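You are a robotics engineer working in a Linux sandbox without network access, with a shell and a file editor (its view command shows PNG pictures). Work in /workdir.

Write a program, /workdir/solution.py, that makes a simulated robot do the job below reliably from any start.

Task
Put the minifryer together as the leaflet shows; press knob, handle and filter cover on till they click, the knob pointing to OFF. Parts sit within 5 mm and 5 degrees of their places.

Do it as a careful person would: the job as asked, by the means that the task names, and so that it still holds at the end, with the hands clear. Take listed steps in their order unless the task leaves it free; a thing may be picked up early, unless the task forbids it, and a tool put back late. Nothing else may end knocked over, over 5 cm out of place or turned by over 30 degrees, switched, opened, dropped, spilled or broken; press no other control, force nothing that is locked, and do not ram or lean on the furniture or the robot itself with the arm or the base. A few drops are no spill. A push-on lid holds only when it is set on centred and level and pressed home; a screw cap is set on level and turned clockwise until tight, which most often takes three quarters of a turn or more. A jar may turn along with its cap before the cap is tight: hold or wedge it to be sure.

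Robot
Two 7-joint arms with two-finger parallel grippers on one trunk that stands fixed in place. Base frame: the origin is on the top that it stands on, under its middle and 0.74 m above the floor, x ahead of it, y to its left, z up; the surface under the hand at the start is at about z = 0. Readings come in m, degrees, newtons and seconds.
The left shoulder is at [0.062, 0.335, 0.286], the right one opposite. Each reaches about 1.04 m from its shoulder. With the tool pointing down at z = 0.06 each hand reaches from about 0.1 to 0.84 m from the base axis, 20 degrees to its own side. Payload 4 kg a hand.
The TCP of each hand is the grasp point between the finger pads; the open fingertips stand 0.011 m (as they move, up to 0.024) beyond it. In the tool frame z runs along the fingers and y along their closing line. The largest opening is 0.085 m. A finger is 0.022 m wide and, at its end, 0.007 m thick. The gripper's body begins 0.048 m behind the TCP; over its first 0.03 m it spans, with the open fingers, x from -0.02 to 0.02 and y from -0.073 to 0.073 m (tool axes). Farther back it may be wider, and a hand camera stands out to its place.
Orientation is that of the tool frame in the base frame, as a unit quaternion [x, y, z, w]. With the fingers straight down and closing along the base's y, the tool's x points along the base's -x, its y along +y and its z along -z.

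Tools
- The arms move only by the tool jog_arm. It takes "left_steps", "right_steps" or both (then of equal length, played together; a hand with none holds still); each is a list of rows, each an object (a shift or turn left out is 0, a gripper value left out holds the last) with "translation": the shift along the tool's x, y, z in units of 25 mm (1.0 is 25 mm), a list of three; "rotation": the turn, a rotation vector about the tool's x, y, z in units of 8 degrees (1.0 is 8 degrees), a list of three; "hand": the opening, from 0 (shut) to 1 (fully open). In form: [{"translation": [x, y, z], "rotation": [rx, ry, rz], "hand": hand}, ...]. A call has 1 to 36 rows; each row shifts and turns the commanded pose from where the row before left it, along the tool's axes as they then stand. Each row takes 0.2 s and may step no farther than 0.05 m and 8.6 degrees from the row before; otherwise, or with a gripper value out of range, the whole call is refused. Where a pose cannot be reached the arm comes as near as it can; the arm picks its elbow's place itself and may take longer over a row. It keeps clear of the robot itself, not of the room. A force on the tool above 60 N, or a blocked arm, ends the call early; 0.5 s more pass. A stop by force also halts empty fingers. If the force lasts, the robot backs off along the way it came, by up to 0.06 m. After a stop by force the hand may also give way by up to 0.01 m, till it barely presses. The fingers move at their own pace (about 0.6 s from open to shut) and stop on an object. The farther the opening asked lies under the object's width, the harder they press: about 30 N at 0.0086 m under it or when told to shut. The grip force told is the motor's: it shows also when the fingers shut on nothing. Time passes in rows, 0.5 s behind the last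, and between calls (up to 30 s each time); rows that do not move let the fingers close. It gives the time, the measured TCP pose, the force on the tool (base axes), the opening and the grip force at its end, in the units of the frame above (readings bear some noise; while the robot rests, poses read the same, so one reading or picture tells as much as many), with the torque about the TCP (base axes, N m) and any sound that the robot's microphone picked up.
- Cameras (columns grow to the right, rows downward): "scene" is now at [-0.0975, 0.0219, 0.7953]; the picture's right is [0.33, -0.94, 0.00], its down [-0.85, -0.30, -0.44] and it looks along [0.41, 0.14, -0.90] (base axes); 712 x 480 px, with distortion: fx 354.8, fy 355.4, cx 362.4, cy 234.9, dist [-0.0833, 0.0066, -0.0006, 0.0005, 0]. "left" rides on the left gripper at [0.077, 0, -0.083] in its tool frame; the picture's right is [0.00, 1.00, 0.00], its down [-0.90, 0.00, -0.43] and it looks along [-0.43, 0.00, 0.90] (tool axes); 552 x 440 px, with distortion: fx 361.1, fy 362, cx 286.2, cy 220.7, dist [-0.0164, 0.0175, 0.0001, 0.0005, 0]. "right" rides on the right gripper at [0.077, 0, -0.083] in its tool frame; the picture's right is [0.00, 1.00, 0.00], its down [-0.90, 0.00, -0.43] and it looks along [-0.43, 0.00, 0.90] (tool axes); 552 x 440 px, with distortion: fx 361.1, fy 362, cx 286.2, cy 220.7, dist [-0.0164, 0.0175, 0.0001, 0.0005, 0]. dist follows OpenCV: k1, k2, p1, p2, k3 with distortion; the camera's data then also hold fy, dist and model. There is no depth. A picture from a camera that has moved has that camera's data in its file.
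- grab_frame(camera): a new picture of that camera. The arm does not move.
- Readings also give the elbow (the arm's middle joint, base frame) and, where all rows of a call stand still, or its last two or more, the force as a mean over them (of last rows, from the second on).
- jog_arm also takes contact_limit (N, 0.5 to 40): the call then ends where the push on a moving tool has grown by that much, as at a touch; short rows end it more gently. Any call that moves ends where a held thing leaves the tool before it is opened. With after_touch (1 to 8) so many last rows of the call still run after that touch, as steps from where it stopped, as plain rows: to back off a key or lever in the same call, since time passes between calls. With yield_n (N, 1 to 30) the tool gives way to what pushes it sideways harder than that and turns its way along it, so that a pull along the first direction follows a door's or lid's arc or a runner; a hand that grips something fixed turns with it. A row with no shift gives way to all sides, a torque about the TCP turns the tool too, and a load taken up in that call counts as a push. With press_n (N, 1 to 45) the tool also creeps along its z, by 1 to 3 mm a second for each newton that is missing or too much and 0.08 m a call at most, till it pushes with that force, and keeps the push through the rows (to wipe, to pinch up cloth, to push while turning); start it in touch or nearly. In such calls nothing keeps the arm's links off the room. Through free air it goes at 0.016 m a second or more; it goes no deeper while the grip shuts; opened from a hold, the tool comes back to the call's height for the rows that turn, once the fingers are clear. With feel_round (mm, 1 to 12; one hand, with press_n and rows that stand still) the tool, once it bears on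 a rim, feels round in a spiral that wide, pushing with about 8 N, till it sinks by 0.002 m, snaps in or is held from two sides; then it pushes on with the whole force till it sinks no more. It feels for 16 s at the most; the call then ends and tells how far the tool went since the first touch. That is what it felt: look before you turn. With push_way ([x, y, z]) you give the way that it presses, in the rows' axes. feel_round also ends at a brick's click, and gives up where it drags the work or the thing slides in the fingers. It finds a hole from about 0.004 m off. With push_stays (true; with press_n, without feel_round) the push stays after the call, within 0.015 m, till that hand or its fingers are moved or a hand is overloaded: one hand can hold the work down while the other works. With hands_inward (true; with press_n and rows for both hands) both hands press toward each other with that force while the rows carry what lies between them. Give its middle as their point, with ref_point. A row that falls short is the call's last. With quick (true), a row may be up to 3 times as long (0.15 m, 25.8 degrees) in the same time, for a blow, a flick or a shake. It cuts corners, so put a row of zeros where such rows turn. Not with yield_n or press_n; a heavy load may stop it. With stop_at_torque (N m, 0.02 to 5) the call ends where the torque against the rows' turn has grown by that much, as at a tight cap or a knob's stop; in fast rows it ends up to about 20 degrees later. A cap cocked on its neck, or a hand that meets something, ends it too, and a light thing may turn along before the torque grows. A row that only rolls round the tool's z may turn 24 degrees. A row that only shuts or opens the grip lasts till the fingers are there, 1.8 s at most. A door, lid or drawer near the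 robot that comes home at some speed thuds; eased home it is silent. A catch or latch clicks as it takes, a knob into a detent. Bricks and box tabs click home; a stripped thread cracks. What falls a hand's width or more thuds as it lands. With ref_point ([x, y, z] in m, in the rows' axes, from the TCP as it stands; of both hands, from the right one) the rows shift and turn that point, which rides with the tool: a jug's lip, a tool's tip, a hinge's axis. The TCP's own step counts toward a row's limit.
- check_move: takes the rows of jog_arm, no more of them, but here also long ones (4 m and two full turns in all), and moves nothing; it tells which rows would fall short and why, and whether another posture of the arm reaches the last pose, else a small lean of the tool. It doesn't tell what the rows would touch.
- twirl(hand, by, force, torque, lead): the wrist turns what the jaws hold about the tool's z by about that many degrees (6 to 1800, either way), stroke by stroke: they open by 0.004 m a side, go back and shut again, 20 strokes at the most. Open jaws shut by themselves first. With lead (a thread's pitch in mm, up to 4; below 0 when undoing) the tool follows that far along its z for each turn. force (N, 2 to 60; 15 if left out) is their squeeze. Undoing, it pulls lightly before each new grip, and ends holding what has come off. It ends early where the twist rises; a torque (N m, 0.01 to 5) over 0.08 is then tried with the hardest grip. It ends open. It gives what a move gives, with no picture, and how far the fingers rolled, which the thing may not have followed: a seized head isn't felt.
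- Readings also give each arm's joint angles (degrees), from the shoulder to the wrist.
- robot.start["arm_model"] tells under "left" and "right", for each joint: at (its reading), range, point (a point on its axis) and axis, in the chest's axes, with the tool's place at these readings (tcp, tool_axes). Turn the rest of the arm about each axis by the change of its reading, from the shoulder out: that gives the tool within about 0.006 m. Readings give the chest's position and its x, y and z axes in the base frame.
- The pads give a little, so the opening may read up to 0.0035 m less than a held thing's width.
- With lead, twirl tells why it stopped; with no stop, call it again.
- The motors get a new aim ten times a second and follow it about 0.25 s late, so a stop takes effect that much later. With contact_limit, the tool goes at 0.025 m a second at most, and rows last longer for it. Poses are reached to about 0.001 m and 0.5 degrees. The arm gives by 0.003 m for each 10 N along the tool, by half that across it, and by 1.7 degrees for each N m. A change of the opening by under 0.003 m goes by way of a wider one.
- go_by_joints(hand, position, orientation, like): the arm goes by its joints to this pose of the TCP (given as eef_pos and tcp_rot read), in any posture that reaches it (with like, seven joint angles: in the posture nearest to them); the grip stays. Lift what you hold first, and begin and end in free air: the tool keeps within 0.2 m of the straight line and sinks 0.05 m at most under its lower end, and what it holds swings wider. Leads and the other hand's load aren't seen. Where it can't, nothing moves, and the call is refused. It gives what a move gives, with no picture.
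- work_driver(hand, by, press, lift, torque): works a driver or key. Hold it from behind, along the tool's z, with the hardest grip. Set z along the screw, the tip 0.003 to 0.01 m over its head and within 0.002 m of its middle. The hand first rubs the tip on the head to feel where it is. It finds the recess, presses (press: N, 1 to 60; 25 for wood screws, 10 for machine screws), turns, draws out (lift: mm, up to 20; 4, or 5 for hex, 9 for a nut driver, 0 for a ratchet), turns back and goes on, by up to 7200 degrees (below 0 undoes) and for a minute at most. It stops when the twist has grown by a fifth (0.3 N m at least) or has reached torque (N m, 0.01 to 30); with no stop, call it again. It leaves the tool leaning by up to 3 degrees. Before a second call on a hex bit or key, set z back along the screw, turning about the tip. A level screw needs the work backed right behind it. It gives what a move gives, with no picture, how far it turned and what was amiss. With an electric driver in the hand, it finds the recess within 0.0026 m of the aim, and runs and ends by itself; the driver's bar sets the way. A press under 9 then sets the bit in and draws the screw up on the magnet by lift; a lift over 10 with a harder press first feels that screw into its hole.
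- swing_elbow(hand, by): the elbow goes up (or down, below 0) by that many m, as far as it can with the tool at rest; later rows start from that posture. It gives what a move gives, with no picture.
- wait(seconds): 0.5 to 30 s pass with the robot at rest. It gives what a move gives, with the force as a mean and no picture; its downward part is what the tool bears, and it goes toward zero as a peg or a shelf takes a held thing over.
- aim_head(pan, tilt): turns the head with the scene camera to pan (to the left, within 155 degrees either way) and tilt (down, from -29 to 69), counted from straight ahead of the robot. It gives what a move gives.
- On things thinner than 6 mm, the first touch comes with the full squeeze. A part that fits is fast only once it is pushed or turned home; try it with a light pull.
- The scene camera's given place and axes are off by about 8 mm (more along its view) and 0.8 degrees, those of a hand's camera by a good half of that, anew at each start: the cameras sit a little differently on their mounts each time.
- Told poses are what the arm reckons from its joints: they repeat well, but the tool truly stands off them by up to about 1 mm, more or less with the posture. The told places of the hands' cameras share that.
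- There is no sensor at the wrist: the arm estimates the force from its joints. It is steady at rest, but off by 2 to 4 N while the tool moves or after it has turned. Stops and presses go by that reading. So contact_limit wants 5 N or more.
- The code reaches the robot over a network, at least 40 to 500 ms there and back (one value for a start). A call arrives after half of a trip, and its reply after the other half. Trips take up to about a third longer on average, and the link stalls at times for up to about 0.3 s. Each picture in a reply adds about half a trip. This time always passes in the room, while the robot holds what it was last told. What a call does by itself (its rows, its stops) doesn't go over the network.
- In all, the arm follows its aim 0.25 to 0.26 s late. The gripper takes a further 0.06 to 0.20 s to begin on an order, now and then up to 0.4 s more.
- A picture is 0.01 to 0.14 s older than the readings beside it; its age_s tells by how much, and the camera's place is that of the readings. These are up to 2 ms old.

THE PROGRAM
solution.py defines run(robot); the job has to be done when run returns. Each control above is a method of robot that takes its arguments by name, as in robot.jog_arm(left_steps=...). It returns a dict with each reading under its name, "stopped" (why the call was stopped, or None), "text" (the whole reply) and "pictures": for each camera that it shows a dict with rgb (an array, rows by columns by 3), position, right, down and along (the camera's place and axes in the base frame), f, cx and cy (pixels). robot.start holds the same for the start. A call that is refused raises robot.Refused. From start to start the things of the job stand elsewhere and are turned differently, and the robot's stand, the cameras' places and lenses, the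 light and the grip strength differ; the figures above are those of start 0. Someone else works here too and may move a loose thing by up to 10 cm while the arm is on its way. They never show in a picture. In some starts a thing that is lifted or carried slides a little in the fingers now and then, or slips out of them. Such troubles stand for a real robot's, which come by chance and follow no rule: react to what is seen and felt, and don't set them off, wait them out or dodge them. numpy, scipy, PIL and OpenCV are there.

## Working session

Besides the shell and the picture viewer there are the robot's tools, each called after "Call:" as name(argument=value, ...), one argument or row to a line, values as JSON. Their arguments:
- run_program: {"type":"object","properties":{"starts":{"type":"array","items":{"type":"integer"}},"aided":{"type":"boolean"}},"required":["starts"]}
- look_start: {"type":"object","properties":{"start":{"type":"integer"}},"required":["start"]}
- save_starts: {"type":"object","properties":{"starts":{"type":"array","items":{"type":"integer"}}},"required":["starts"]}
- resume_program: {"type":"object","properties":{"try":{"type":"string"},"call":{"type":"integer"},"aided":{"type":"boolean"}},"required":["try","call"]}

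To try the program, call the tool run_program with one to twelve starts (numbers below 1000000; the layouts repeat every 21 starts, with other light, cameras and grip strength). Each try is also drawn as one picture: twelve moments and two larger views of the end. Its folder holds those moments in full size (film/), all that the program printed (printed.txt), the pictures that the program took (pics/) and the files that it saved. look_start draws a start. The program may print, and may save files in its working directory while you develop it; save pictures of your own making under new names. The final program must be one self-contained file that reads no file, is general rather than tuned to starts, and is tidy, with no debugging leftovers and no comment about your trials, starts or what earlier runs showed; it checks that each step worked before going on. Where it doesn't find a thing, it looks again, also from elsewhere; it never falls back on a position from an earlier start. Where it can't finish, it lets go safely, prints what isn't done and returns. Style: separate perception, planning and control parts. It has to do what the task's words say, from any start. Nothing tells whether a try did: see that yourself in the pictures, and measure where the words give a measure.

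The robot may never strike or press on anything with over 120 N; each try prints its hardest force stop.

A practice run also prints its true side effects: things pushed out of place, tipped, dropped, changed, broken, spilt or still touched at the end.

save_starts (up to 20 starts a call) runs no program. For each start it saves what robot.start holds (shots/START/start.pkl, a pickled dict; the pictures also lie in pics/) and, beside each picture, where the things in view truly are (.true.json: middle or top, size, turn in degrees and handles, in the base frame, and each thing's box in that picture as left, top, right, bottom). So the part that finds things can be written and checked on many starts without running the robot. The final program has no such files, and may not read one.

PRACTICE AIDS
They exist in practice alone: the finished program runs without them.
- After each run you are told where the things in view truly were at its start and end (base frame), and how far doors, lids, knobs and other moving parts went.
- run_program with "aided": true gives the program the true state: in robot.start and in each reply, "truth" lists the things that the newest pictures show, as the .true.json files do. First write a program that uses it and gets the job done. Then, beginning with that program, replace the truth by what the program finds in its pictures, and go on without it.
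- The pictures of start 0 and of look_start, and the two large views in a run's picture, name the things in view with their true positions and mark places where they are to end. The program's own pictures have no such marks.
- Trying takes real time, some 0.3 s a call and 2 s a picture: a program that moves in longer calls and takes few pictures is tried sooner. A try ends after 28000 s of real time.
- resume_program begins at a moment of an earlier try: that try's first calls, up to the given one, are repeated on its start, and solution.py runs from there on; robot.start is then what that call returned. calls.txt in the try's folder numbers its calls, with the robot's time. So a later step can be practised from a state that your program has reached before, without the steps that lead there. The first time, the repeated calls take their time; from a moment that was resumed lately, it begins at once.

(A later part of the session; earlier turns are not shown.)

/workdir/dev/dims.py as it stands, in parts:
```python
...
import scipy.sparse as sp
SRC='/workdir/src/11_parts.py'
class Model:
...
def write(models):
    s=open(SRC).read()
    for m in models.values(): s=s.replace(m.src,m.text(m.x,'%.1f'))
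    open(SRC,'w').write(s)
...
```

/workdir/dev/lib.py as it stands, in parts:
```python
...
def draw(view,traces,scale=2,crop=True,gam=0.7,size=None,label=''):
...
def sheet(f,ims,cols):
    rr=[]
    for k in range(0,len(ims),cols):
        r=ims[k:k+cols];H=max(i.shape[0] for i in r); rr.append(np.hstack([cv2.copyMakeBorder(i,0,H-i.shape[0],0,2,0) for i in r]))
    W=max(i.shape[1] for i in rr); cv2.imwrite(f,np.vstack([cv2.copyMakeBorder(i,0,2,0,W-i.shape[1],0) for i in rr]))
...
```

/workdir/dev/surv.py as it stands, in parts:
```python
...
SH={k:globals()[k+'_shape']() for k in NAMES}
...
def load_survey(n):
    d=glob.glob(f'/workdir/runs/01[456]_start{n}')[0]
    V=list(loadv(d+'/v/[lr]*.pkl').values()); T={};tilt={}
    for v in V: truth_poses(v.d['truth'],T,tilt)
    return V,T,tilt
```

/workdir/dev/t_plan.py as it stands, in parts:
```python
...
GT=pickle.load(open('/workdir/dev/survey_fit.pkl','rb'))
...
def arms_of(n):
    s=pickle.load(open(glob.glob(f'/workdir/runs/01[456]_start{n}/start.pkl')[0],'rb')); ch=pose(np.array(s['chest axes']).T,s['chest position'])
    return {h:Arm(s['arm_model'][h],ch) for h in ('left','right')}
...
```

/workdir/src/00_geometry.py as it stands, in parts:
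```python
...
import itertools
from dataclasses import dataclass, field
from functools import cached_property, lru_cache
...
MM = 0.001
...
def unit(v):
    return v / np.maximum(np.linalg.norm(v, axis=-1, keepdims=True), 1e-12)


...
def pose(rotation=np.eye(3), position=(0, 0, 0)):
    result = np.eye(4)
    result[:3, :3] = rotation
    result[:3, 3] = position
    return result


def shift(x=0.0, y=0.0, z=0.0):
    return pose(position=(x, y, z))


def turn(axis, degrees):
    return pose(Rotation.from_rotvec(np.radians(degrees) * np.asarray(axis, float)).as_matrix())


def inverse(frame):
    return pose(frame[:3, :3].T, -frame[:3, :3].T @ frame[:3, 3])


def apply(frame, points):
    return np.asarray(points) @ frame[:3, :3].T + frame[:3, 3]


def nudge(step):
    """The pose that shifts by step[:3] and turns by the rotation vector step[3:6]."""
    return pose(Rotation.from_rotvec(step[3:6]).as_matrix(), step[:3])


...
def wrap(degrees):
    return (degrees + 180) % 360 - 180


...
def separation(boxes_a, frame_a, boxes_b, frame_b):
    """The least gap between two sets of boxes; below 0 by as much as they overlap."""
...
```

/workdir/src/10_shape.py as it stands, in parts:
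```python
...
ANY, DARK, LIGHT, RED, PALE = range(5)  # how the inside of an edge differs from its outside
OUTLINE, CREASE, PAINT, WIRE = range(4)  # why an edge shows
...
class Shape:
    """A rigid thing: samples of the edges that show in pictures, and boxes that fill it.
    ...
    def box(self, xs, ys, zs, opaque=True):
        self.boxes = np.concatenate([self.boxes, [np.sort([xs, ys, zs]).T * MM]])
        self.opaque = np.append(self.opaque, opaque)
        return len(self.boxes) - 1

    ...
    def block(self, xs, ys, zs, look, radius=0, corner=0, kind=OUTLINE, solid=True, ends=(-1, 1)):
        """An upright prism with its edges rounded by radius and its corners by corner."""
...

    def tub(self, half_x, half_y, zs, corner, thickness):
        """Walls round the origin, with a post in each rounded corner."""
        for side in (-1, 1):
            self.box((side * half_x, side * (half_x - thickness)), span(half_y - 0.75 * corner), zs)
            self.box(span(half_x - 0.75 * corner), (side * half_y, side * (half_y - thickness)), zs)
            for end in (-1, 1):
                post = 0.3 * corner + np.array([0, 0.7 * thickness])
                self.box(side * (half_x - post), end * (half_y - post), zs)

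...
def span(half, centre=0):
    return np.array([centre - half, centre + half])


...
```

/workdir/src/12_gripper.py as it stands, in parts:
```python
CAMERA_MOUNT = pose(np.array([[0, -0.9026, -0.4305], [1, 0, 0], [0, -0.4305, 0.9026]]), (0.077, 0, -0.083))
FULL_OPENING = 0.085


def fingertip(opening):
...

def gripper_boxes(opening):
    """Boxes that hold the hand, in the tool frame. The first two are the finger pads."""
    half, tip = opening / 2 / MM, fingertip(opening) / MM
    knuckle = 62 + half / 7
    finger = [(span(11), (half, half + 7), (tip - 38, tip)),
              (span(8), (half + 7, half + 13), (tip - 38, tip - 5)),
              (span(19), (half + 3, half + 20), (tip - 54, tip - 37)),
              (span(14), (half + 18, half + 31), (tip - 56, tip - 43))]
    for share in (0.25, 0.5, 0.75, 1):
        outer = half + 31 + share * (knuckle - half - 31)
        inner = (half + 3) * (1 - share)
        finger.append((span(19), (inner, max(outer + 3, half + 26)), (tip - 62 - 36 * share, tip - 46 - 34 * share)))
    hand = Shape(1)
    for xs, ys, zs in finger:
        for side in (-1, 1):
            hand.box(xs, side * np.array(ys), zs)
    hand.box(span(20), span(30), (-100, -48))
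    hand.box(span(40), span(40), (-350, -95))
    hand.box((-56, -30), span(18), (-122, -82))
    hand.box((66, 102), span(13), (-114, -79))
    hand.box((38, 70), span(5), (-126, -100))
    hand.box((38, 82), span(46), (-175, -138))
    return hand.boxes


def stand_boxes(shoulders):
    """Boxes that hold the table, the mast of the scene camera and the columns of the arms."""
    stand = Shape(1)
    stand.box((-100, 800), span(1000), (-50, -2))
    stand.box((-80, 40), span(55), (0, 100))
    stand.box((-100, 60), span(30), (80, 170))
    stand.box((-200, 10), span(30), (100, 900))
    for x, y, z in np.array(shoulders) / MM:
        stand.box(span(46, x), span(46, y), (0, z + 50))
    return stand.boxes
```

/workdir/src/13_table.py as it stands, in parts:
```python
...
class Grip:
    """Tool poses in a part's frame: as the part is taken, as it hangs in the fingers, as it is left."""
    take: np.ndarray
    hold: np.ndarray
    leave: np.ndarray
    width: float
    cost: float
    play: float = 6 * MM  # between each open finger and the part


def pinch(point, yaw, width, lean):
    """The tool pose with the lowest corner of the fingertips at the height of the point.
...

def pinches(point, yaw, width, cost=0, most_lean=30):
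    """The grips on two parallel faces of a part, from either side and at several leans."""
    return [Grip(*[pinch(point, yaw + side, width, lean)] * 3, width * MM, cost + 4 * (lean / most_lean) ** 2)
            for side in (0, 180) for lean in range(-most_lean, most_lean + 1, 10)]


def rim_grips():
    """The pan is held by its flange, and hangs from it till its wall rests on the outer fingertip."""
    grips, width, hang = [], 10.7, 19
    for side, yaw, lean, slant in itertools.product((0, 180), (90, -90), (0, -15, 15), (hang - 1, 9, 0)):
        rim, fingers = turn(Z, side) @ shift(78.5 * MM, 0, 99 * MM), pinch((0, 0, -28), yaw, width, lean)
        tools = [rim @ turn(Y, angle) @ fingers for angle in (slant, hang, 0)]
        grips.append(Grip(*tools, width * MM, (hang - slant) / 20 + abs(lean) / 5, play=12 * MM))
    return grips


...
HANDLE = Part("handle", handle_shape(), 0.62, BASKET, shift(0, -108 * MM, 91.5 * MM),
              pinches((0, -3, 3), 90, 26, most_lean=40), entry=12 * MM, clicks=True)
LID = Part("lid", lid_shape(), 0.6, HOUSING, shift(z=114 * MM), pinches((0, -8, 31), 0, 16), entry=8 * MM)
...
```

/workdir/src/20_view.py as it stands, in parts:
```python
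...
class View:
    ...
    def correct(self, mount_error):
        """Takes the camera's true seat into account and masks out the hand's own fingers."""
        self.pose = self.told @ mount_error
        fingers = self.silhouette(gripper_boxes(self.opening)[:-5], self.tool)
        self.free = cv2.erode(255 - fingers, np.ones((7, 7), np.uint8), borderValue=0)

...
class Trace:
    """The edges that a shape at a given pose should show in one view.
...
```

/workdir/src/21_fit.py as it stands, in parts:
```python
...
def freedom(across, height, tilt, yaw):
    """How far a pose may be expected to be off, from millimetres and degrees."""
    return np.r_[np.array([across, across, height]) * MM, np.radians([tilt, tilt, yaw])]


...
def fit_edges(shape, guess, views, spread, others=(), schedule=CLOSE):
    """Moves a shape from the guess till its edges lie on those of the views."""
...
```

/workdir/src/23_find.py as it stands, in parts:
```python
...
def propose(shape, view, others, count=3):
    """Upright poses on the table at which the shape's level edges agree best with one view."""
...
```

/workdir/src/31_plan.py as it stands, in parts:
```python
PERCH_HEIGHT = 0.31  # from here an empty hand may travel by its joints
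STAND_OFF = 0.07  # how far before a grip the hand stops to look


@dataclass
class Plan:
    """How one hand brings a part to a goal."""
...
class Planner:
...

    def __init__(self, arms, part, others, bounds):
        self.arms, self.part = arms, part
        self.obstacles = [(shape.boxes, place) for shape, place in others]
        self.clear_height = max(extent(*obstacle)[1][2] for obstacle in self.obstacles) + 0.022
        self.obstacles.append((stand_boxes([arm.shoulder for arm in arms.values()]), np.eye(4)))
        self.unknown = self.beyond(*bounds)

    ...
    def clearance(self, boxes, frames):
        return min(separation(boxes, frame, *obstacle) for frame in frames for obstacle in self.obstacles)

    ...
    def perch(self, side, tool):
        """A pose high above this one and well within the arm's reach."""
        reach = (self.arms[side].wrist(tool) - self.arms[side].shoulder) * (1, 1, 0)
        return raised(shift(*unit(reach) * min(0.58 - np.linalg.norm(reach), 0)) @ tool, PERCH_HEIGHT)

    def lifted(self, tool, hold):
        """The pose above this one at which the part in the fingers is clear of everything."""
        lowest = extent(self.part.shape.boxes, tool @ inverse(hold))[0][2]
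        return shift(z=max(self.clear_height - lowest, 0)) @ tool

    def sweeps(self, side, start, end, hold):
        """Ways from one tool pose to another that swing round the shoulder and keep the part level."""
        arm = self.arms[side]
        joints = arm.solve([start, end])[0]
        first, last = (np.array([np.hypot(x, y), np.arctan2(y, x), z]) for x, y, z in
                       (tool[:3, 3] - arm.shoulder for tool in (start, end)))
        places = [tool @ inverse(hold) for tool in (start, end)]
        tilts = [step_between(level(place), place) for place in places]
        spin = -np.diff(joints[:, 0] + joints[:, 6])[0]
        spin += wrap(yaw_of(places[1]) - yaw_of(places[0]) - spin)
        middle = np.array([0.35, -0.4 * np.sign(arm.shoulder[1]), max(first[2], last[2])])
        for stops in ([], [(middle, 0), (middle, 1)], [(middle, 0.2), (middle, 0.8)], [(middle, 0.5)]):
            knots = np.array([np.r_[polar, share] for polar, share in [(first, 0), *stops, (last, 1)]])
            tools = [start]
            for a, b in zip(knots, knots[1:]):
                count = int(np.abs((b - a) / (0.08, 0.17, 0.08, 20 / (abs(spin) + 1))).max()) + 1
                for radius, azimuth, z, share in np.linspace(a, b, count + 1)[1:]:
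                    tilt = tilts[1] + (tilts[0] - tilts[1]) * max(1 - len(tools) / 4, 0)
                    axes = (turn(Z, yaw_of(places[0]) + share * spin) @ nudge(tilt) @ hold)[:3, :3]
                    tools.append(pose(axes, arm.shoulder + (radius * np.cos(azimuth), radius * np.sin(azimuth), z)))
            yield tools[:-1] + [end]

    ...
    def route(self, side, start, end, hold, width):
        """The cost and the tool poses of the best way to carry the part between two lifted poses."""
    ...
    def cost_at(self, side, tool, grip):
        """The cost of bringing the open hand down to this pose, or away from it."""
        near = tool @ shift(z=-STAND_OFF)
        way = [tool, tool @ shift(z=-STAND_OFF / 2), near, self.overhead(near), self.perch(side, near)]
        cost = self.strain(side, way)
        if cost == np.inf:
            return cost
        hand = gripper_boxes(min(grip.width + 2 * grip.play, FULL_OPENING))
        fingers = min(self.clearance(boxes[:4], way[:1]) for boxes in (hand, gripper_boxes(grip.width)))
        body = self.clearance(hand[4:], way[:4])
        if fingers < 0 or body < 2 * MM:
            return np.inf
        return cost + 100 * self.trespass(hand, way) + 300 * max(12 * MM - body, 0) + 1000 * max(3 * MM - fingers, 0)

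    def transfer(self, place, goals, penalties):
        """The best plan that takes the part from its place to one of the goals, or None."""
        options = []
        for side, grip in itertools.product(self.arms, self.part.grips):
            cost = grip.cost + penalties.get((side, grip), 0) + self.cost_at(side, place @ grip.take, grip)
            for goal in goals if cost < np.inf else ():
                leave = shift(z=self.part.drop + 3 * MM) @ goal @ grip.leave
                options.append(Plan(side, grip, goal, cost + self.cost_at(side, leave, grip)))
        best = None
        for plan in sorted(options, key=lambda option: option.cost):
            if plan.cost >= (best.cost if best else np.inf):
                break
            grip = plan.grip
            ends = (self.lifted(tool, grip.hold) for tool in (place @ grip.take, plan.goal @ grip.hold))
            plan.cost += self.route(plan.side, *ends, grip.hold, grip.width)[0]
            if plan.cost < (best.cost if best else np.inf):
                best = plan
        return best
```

```bash
cd /workdir && cp src/30_arm.py dev/arm_numeric.py && cat > src/30_arm.py <<'EOF'
# ======================================================================
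# Planning
# ======================================================================

class Arm:
    """The kinematics of one arm, with its elbow kept upright over the line from shoulder to wrist."""

    def __init__(self, model, chest):
        self.limits = np.array(model["range"])
        frame, points, axes = chest, [], []
        for point, axis, angle in zip(np.array(model["point"]), unit(np.array(model["axis"])), model["at"]):
            points.append(apply(frame, point))
            axes.append(frame[:3, :3] @ axis)
            frame = frame @ shift(*point) @ turn(axis, -angle) @ shift(*-point)
        # With all joints at zero the arm stands straight up, and its axes lie along z and y by turns.
        self.upright = frame @ pose(Rotation.from_matrix(np.array(model["tool_axes"]).T).as_matrix(), model["tcp"])
        self.signs = np.sign(np.sum(axes, axis=1))
        self.shoulder = np.r_[points[0][:2], points[1][2]]
        self.upper, self.fore = points[3][2] - points[1][2], points[5][2] - points[3][2]
        self.offset = points[5][1] - self.shoulder[1]
        self.wrist_in_tool = np.append(apply(inverse(self.upright), points[5]), 1)

    def reach(self, tools):
        """From the shoulder to the wrist."""
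        return tools[..., :3, :] @ self.wrist_in_tool - self.shoulder

    def solve(self, tools):
        """For tool poses: the joint angles, and their margins (degrees; below 0 if out of reach)."""
        tools = np.array(tools)
        x, y, z = self.reach(tools).T
        out = np.sqrt(np.maximum(x * x + y * y - self.offset ** 2, 1e-6))
        cosine = (out * out + z * z - self.upper ** 2 - self.fore ** 2) / (2 * self.upper * self.fore)
        elbow = np.arccos(np.clip(cosine, -1, 1))
        swing = np.arctan2(y, x) - np.arctan2(self.offset, out)
        pitch = np.arctan2(out, z) - np.arctan2(self.fore * np.sin(elbow), self.upper + self.fore * np.cos(elbow))
        forearm = Rotation.from_euler("ZY", np.c_[swing, pitch + elbow])
        wrist = forearm.inv().as_matrix() @ tools[:, :3, :3] @ self.upright[:3, :3].T
        angles = np.c_[swing, pitch, 0 * swing, elbow, np.arctan2(wrist[:, 1, 2], wrist[:, 0, 2]),
                       np.arccos(np.clip(wrist[:, 2, 2], -1, 1)), np.arctan2(wrist[:, 2, 1], -wrist[:, 2, 0])]
        angles = wrap(np.degrees(angles))
        joints = angles * self.signs
        room = np.minimum(joints - self.limits[:, 0], self.limits[:, 1] - joints)
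        room[:, 3] = np.minimum(4 * room[:, 3], angles[:, 3] - 12)  # neither folded nor straight
        room[:, 5] = np.minimum(room[:, 5], angles[:, 5] - 5)
        return joints, room.min(axis=1)


EOF
python - <<'EOF'
s=open('/workdir/src/10_shape.py').read()
s=s.replace('''    def tub(self''','''    def post(self, x, y, radius, zs):
        for wide, deep in ((1, 0.4), (0.92, 0.71), (0.71, 0.92), (0.4, 1)):
            self.box(span(wide * radius, x), span(deep * radius, y), zs)

    def tub(self''')
open('/workdir/src/10_shape.py','w').write(s)
s=open('/workdir/src/12_gripper.py').read()
s=s.replace("    hand.box(span(40), span(40), (-350, -95))\n","    hand.post(0, 0, 39, (-350, -95))\n")
s=s.replace("        stand.box(span(46, x), span(46, y), (0, z + 50))\n","        stand.post(x, y, 46, (0, z))\n        stand.post(x, y, 56, span(50, z))\n")
s=s.replace('''def gripper_boxes(opening):
    """Boxes that hold the hand, in the tool frame. The first two are the finger pads."""''','''def gripper_boxes(opening):
    """Boxes that hold the hand, in the tool frame, from the fingertips to the wrist."""''').replace("FULL_OPENING = 0.085\n","FULL_OPENING = 0.085\nTIP_BOXES, FINGER_BOXES = 4, 16  # how many of the hand's boxes make up its fingertips, and its fingers\n").replace("def gripper_boxes","@lru_cache(64)\ndef gripper_boxes")
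open('/workdir/src/12_gripper.py','w').write(s)
s=open('/workdir/src/20_view.py').read()
s=s.replace("[:-5]","[:FINGER_BOXES]")
open('/workdir/src/20_view.py','w').write(s)

s=open('/workdir/src/13_table.py').read()
s=s.replace('''    play: float = 6 * MM  # between each open finger and the part
''','''    play: float = 6 * MM  # between each open finger and the part
    seats: bool = True  # whether it is fit for putting the part on its seat, or only for moving it
''')
old=s[s.index("def pinches"):s.index("def rim_grips")]
s=s.replace(old,'''def pinches(point, yaw, width, cost=0, seat_lean=30):
    """The grips on two parallel faces of a part, from either side and at several leans."""
    return [Grip(*[pinch(point, yaw + side, width, lean)] * 3, width * MM, cost + (lean / 17) ** 2,
                 seats=abs(lean) <= seat_lean) for side in (0, 180) for lean in range(-50, 51, 10)]


''')
s=s.replace("pinches((0, -3, 3), 90, 26, most_lean=40), entry=12 * MM, clicks=True)","""pinches((0, -3, 3), 90, 26) + pinches((0, -36, 3), 90, 26, seat_lean=-1)
              + pinches((0, -70, 3), 90, 26, cost=1, seat_lean=-1), entry=12 * MM, clicks=True)""").replace("most_lean","seat_lean")
open('/workdir/src/13_table.py','w').write(s)

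s=open('/workdir/src/31_plan.py').read()
s=s.replace("spin = -np.diff(joints[:, 0] + joints[:, 6])[0]","spin = np.diff(joints * arm.signs, axis=0)[0] @ (1, 0, 0, 0, -0.6, 0, -1)")
s=s.replace("(self.arms[side].wrist(tool) - self.arms[side].shoulder) * (1, 1, 0)","self.arms[side].reach(tool) * (1, 1, 0)")
s=s.replace("boxes[:4]","boxes[:TIP_BOXES]").replace("hand[4:]","hand[TIP_BOXES:]")
s=s.replace("    cost: float\n","    cost: float\n    seats: bool  # whether the goal is the part's seat or a spot on the table\n")
old=s[s.index("    def transfer"):]
s=s.replace(old,'''    def ways_to_take(self, place, grips, penalties):
        costs = {(side, grip): grip.cost + penalties.get((side, grip), 0) + self.cost_at(side, place @ grip.take, grip)
                 for side, grip in grips}
        return {key: cost for key, cost in costs.items() if cost < np.inf}

    def ways_to_leave(self, goals, grips, seats):
        plans = [Plan(side, grip, goal, self.cost_at(side, shift(z=self.part.drop + 5 * MM) @ goal @ grip.leave, grip), seats)
                 for side, grip in grips for goal in goals]
        return [plan for plan in plans if plan.cost < np.inf]

    def join(self, place, takes, leaves, limit):
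        """The cheapest plan, under the limit, that joins a way to take the part with a way to leave it."""
        best = None
        options = [replace(plan, cost=plan.cost + takes.get((plan.side, plan.grip), np.inf)) for plan in leaves]
        for plan in sorted(options, key=lambda option: option.cost):
            if plan.cost >= limit - 0.2:
                break
            grip = plan.grip
            ends = (self.lifted(tool, grip.hold) for tool in (place @ grip.take, plan.goal @ grip.hold))
            plan.cost += self.route(plan.side, *ends, grip.hold, grip.width)[0]
            if plan.cost < limit:
                best, limit = plan, plan.cost
        return best

    def free_spots(self):
        """Poses on the table, with room round them, at which the part could be laid down."""
        bounds = self.part.shape.bounds
        room = np.linalg.norm(np.ptp(bounds, axis=0)[:2]) / 2
        probe, spots = np.array([[[0, 0, 0.012], [0, 0, 0.3]]]), []
        for x, y in itertools.product(np.arange(0.18, 0.47, 0.03), np.arange(-0.6, 0.61, 0.03)):
            spot = shift(x, y)
            free = min(self.clearance(probe, [spot]), separation(probe, spot, self.unknown, np.eye(4)) + 0.03)
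            edges = [separation(probe - 0.1 * Z, spot, shape.boxes * (1, 1, 99), shift(z=-0.4) @ place) for shape, place in self.boards]
            if free > room + 0.01 and all(abs(edge) > room for edge in edges):
                height = BOARD_THICKNESS * any(edge < 0 for edge in edges)
                spots.append((min(free - room, 0.07) - 0.1 * np.hypot(x - 0.36, y), np.array([x, y, height])))
        chosen = []
        for _, spot in sorted(spots, key=lambda item: -item[0]):
            if all(np.linalg.norm(spot - other) > 0.14 for other in chosen):
                chosen.append(spot)
        middle = shift(*-bounds.mean(axis=0)[:2])
        return [shift(*spot) @ turn(Z, yaw) @ middle for spot in chosen[:4] for yaw in range(0, 360, 45)]

    def plan(self, place, seat, penalties):
        """The best plan that takes the part to its seat, or to a spot from which that is easy; else None."""
        grips = list(itertools.product(self.arms, self.part.grips))
        takes = self.ways_to_take(place, grips, penalties)
        seatings = self.ways_to_leave([seat @ turn(Z, twin) for twin in self.part.twins],
                                      [(side, grip) for side, grip in grips if grip.seats], True)
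        best = self.join(place, takes, seatings, np.inf)
        easiest = sorted(takes, key=takes.get)[:6]
        for spot in self.free_spots() if takes else ():
            limit = (best.cost if best else np.inf) - RELAY_COST
            if takes[easiest[0]] + 1 > limit:
                break
            again = self.ways_to_take(spot, {(plan.side, plan.grip) for plan in seatings}, {})
            second = self.join(spot, again, seatings, limit - takes[easiest[0]])
            first = second and self.join(place, takes, self.ways_to_leave([spot], easiest, False), limit - second.cost)
            if first:
                best = replace(first, cost=first.cost + second.cost + RELAY_COST)
        return best


''')
s=s.replace("STAND_OFF = 0.07  # how far before a grip the hand stops to look\n","STAND_OFF = 0.07  # how far before a grip the hand stops to look\nRELAY_COST = 4  # of laying a part down in between to take it anew\n")
s=s.replace('''part, others, bounds):
        self.arms, self.part = arms, part
        self.obstacles = [(shape.boxes, place) for shape, place in others]
''','''part, others, boards, bounds):
        self.arms, self.part, self.boards = arms, part, boards
        self.obstacles = [(shape.boxes, place) for shape, place in others]
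        self.obstacles += [(shape.boxes, shift(z=-2 * MM) @ place) for shape, place in boards]
''')
open('/workdir/src/31_plan.py','w').write(s)
s=open('/workdir/src/00_geometry.py').read()
s=s.replace("import dataclass, field","import dataclass, replace")
open('/workdir/src/00_geometry.py','w').write(s)
s=open('/workdir/src/11_parts.py').read()
s+='''BOARD_THICKNESS = 8 * MM


def board_shape(width):
    shape = Shape(10)
    shape.block(span(width / 2), span(170), (0, BOARD_THICKNESS / MM), ANY, kind=CREASE, ends=(1,))
    return shape


'''
open('/workdir/src/11_parts.py','w').write(s)
EOF
cd dev && cat > /tmp/t.py <<'EOF'
import sys; sys.path.insert(0,'/workdir/dev')
from t_plan import *
V,_,_=load_survey(42); arms=arms_of(42)
for v in V: print(v.name,(arms[v.hand].solve([v.tool])[0][0]-v.d['q']).round(1))
B={};ims=[]
for n in range(42,63):
    V,T,tilt=load_survey(n); F,m=GT[n]; t0=time.time(); line=''
    for v in V: v.correct(nudge(m[v.hand]))
    tr={t['name']:t for v in V for t in v.d['truth']}; B[n]=[]
    oth=[(SH[o],F[o]) for o in F]
    for w,k in ((330,'blue prep board'),(300,'white prep board')):
        sh=board_shape(w)
        c=sorted([f for v in V for f in propose(sh,v,oth+B[n])],key=lambda f:-f.score)[:10]
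        c=sorted([fit_edges(sh,shift(z=-.004)@f.frame,V,freedom(4,.3,.1,3),oth+B[n],CLOSE) for f in c],key=lambda f:-f.score)
        line+=' | %s %s %s'%(np.round([f.score for f in c[:5]],2),c[0].frame[:2,3].round(3),tr.get(k,{}).get('centre'))
        if c[0].score>.5: B[n].append((sh,c[0].frame))
    v=V[4]; ims.append(draw(v,[Trace(v,sh,c[0].frame,oth)],size=300,crop=False,label=str(n%21)))
    print(n%21,round(time.time()-t0),line)
sheet('/tmp/a.png',ims,6)
EOF
python /tmp/t.py
```

```text
left0 [ 5.5 -0.   5.5  0.1 -0.   0.1 -0. ]
left1 [ 0.6  0.1  0.9 -0.  -0.3  0.   0.3]
left2 [-6.8  0.2 -6.9 -0.1  0.   0.1 -0.1]
left3 [-2.8  0.1 -2.2 -0.  -0.5  0.   0.6]
left4 [ 1.5  0.   2.7 -0.1 -0.9 -0.   0.9]
right0 [-4.7  0.2 -4.5 -0.2 -0.1  0.2  0.3]
right1 [ 0.3 -0.   0.6 -0.1 -0.2  0.2  0.3]
right2 [-6.5  0.2 -6.8 -0.2  0.1  0.2 -0.2]
right3 [-2.6  0.  -2.1 -0.2 -0.4  0.3  0.6]
right4 [ 1.  -0.   1.8 -0.2 -0.5  0.1  0.6]
0 4  | [0.82 0.54 0.45 0.45 0.44] [ 0.365 -0.121] [0.365, -0.121, 0.004] | [0.78 0.78 0.78 0.51 0.45] [0.341 0.514] None
1 4  | [0.81 0.81 0.81 0.57 0.5 ] [ 0.34  -0.267] [0.34, -0.266, 0.004] | [0.75 0.75 0.75 0.54 0.52] [0.333 0.326] [0.333, 0.326, 0.004]
2 5  | [0.87 0.87 0.87 0.87 0.75] [ 0.366 -0.072] [0.365, -0.071, 0.004] | [0.8  0.8  0.79 0.47 0.46] [0.356 0.513] None
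3 4  | [0.7  0.7  0.7  0.7  0.45] [ 0.351 -0.117] [0.35, -0.118, 0.004] | [0.67 0.67 0.46 0.45 0.45] [0.361 0.523] None
4 4  | [0.77 0.77 0.77 0.6  0.57] [ 0.366 -0.171] [0.365, -0.171, 0.004] | [0.77 0.77 0.77 0.77 0.57] [0.365 0.422] [0.365, 0.424, 0.004]
5 5  | [0.78 0.77 0.77 0.61 0.49] [ 0.365 -0.072] [0.365, -0.071, 0.004] | [0.81 0.61 0.51 0.5  0.49] [0.365 0.525] None
6 5  | [0.84 0.84 0.68 0.68 0.59] [ 0.365 -0.071] [0.365, -0.071, 0.004] | [0.79 0.79 0.79 0.51 0.49] [0.347 0.533] None
7 5  | [0.79 0.79 0.79 0.5  0.49] [ 0.364 -0.17 ] [0.365, -0.171, 0.004] | [0.65 0.64 0.49 0.49 0.47] [0.35 0.41] [0.35, 0.41, 0.004]
8 4  | [0.82 0.82 0.82 0.82 0.47] [ 0.365 -0.069] [0.365, -0.071, 0.004] | [0.7  0.7  0.5  0.49 0.44] [0.35  0.522] None
9 5  | [0.77 0.77 0.76 0.52 0.52] [ 0.336 -0.063] [0.336, -0.064, 0.004] | [0.76 0.76 0.55 0.51 0.5 ] [0.347 0.524] None
10 5  | [0.75 0.75 0.75 0.5  0.5 ] [ 0.366 -0.47 ] [0.365, -0.471, 0.004] | [0.71 0.71 0.71 0.57 0.46] [0.34  0.137] [0.341, 0.137, 0.004]
11 6  | [0.73 0.65 0.65 0.51 0.49] [ 0.365 -0.471] [0.365, -0.471, 0.004] | [0.62 0.62 0.62 0.45 0.43] [0.355 0.131] [0.356, 0.132, 0.004]
12 5  | [0.82 0.82 0.61 0.42 0.4 ] [ 0.364 -0.121] [0.365, -0.121, 0.004] | [0.76 0.76 0.76 0.49 0.49] [0.355 0.503] None
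13 5  | [0.8  0.8  0.48 0.45 0.43] [ 0.365 -0.072] [0.365, -0.071, 0.004] | [0.64 0.64 0.64 0.48 0.46] [0.367 0.523] None
14 4  | [0.81 0.81 0.81 0.66 0.48] [ 0.351 -0.082] [0.351, -0.082, 0.004] | [0.76 0.76 0.51 0.51 0.5 ] [0.348 0.532] None
15 4  | [0.85 0.64 0.56 0.56 0.45] [ 0.365 -0.071] [0.365, -0.071, 0.004] | [0.74 0.74 0.46 0.45 0.44] [0.341 0.522] None
16 5  | [0.81 0.81 0.5  0.5  0.48] [ 0.365 -0.072] [0.365, -0.071, 0.004] | [0.72 0.72 0.51 0.51 0.49] [0.335 0.542] None
17 6  | [0.8  0.8  0.8  0.51 0.49] [ 0.308 -0.076] [0.308, -0.076, 0.004] | [0.71 0.71 0.53 0.51 0.49] [0.312 0.521] None
18 4  | [0.78 0.78 0.65 0.47 0.47] [ 0.353 -0.086] [0.354, -0.087, 0.004] | [0.78 0.78 0.51 0.48 0.47] [0.342 0.523] None
19 6  | [0.88 0.88 0.88 0.55 0.55] [ 0.366 -0.07 ] [0.365, -0.071, 0.004] | [0.77 0.77 0.48 0.46 0.44] [0.334 0.539] None
20 5  | [0.77 0.77 0.77 0.52 0.45] [ 0.367 -0.172] [0.365, -0.171, 0.004] | [0.69 0.68 0.54 0.46 0.46] [0.347 0.431] [0.348, 0.432, 0.004]
```

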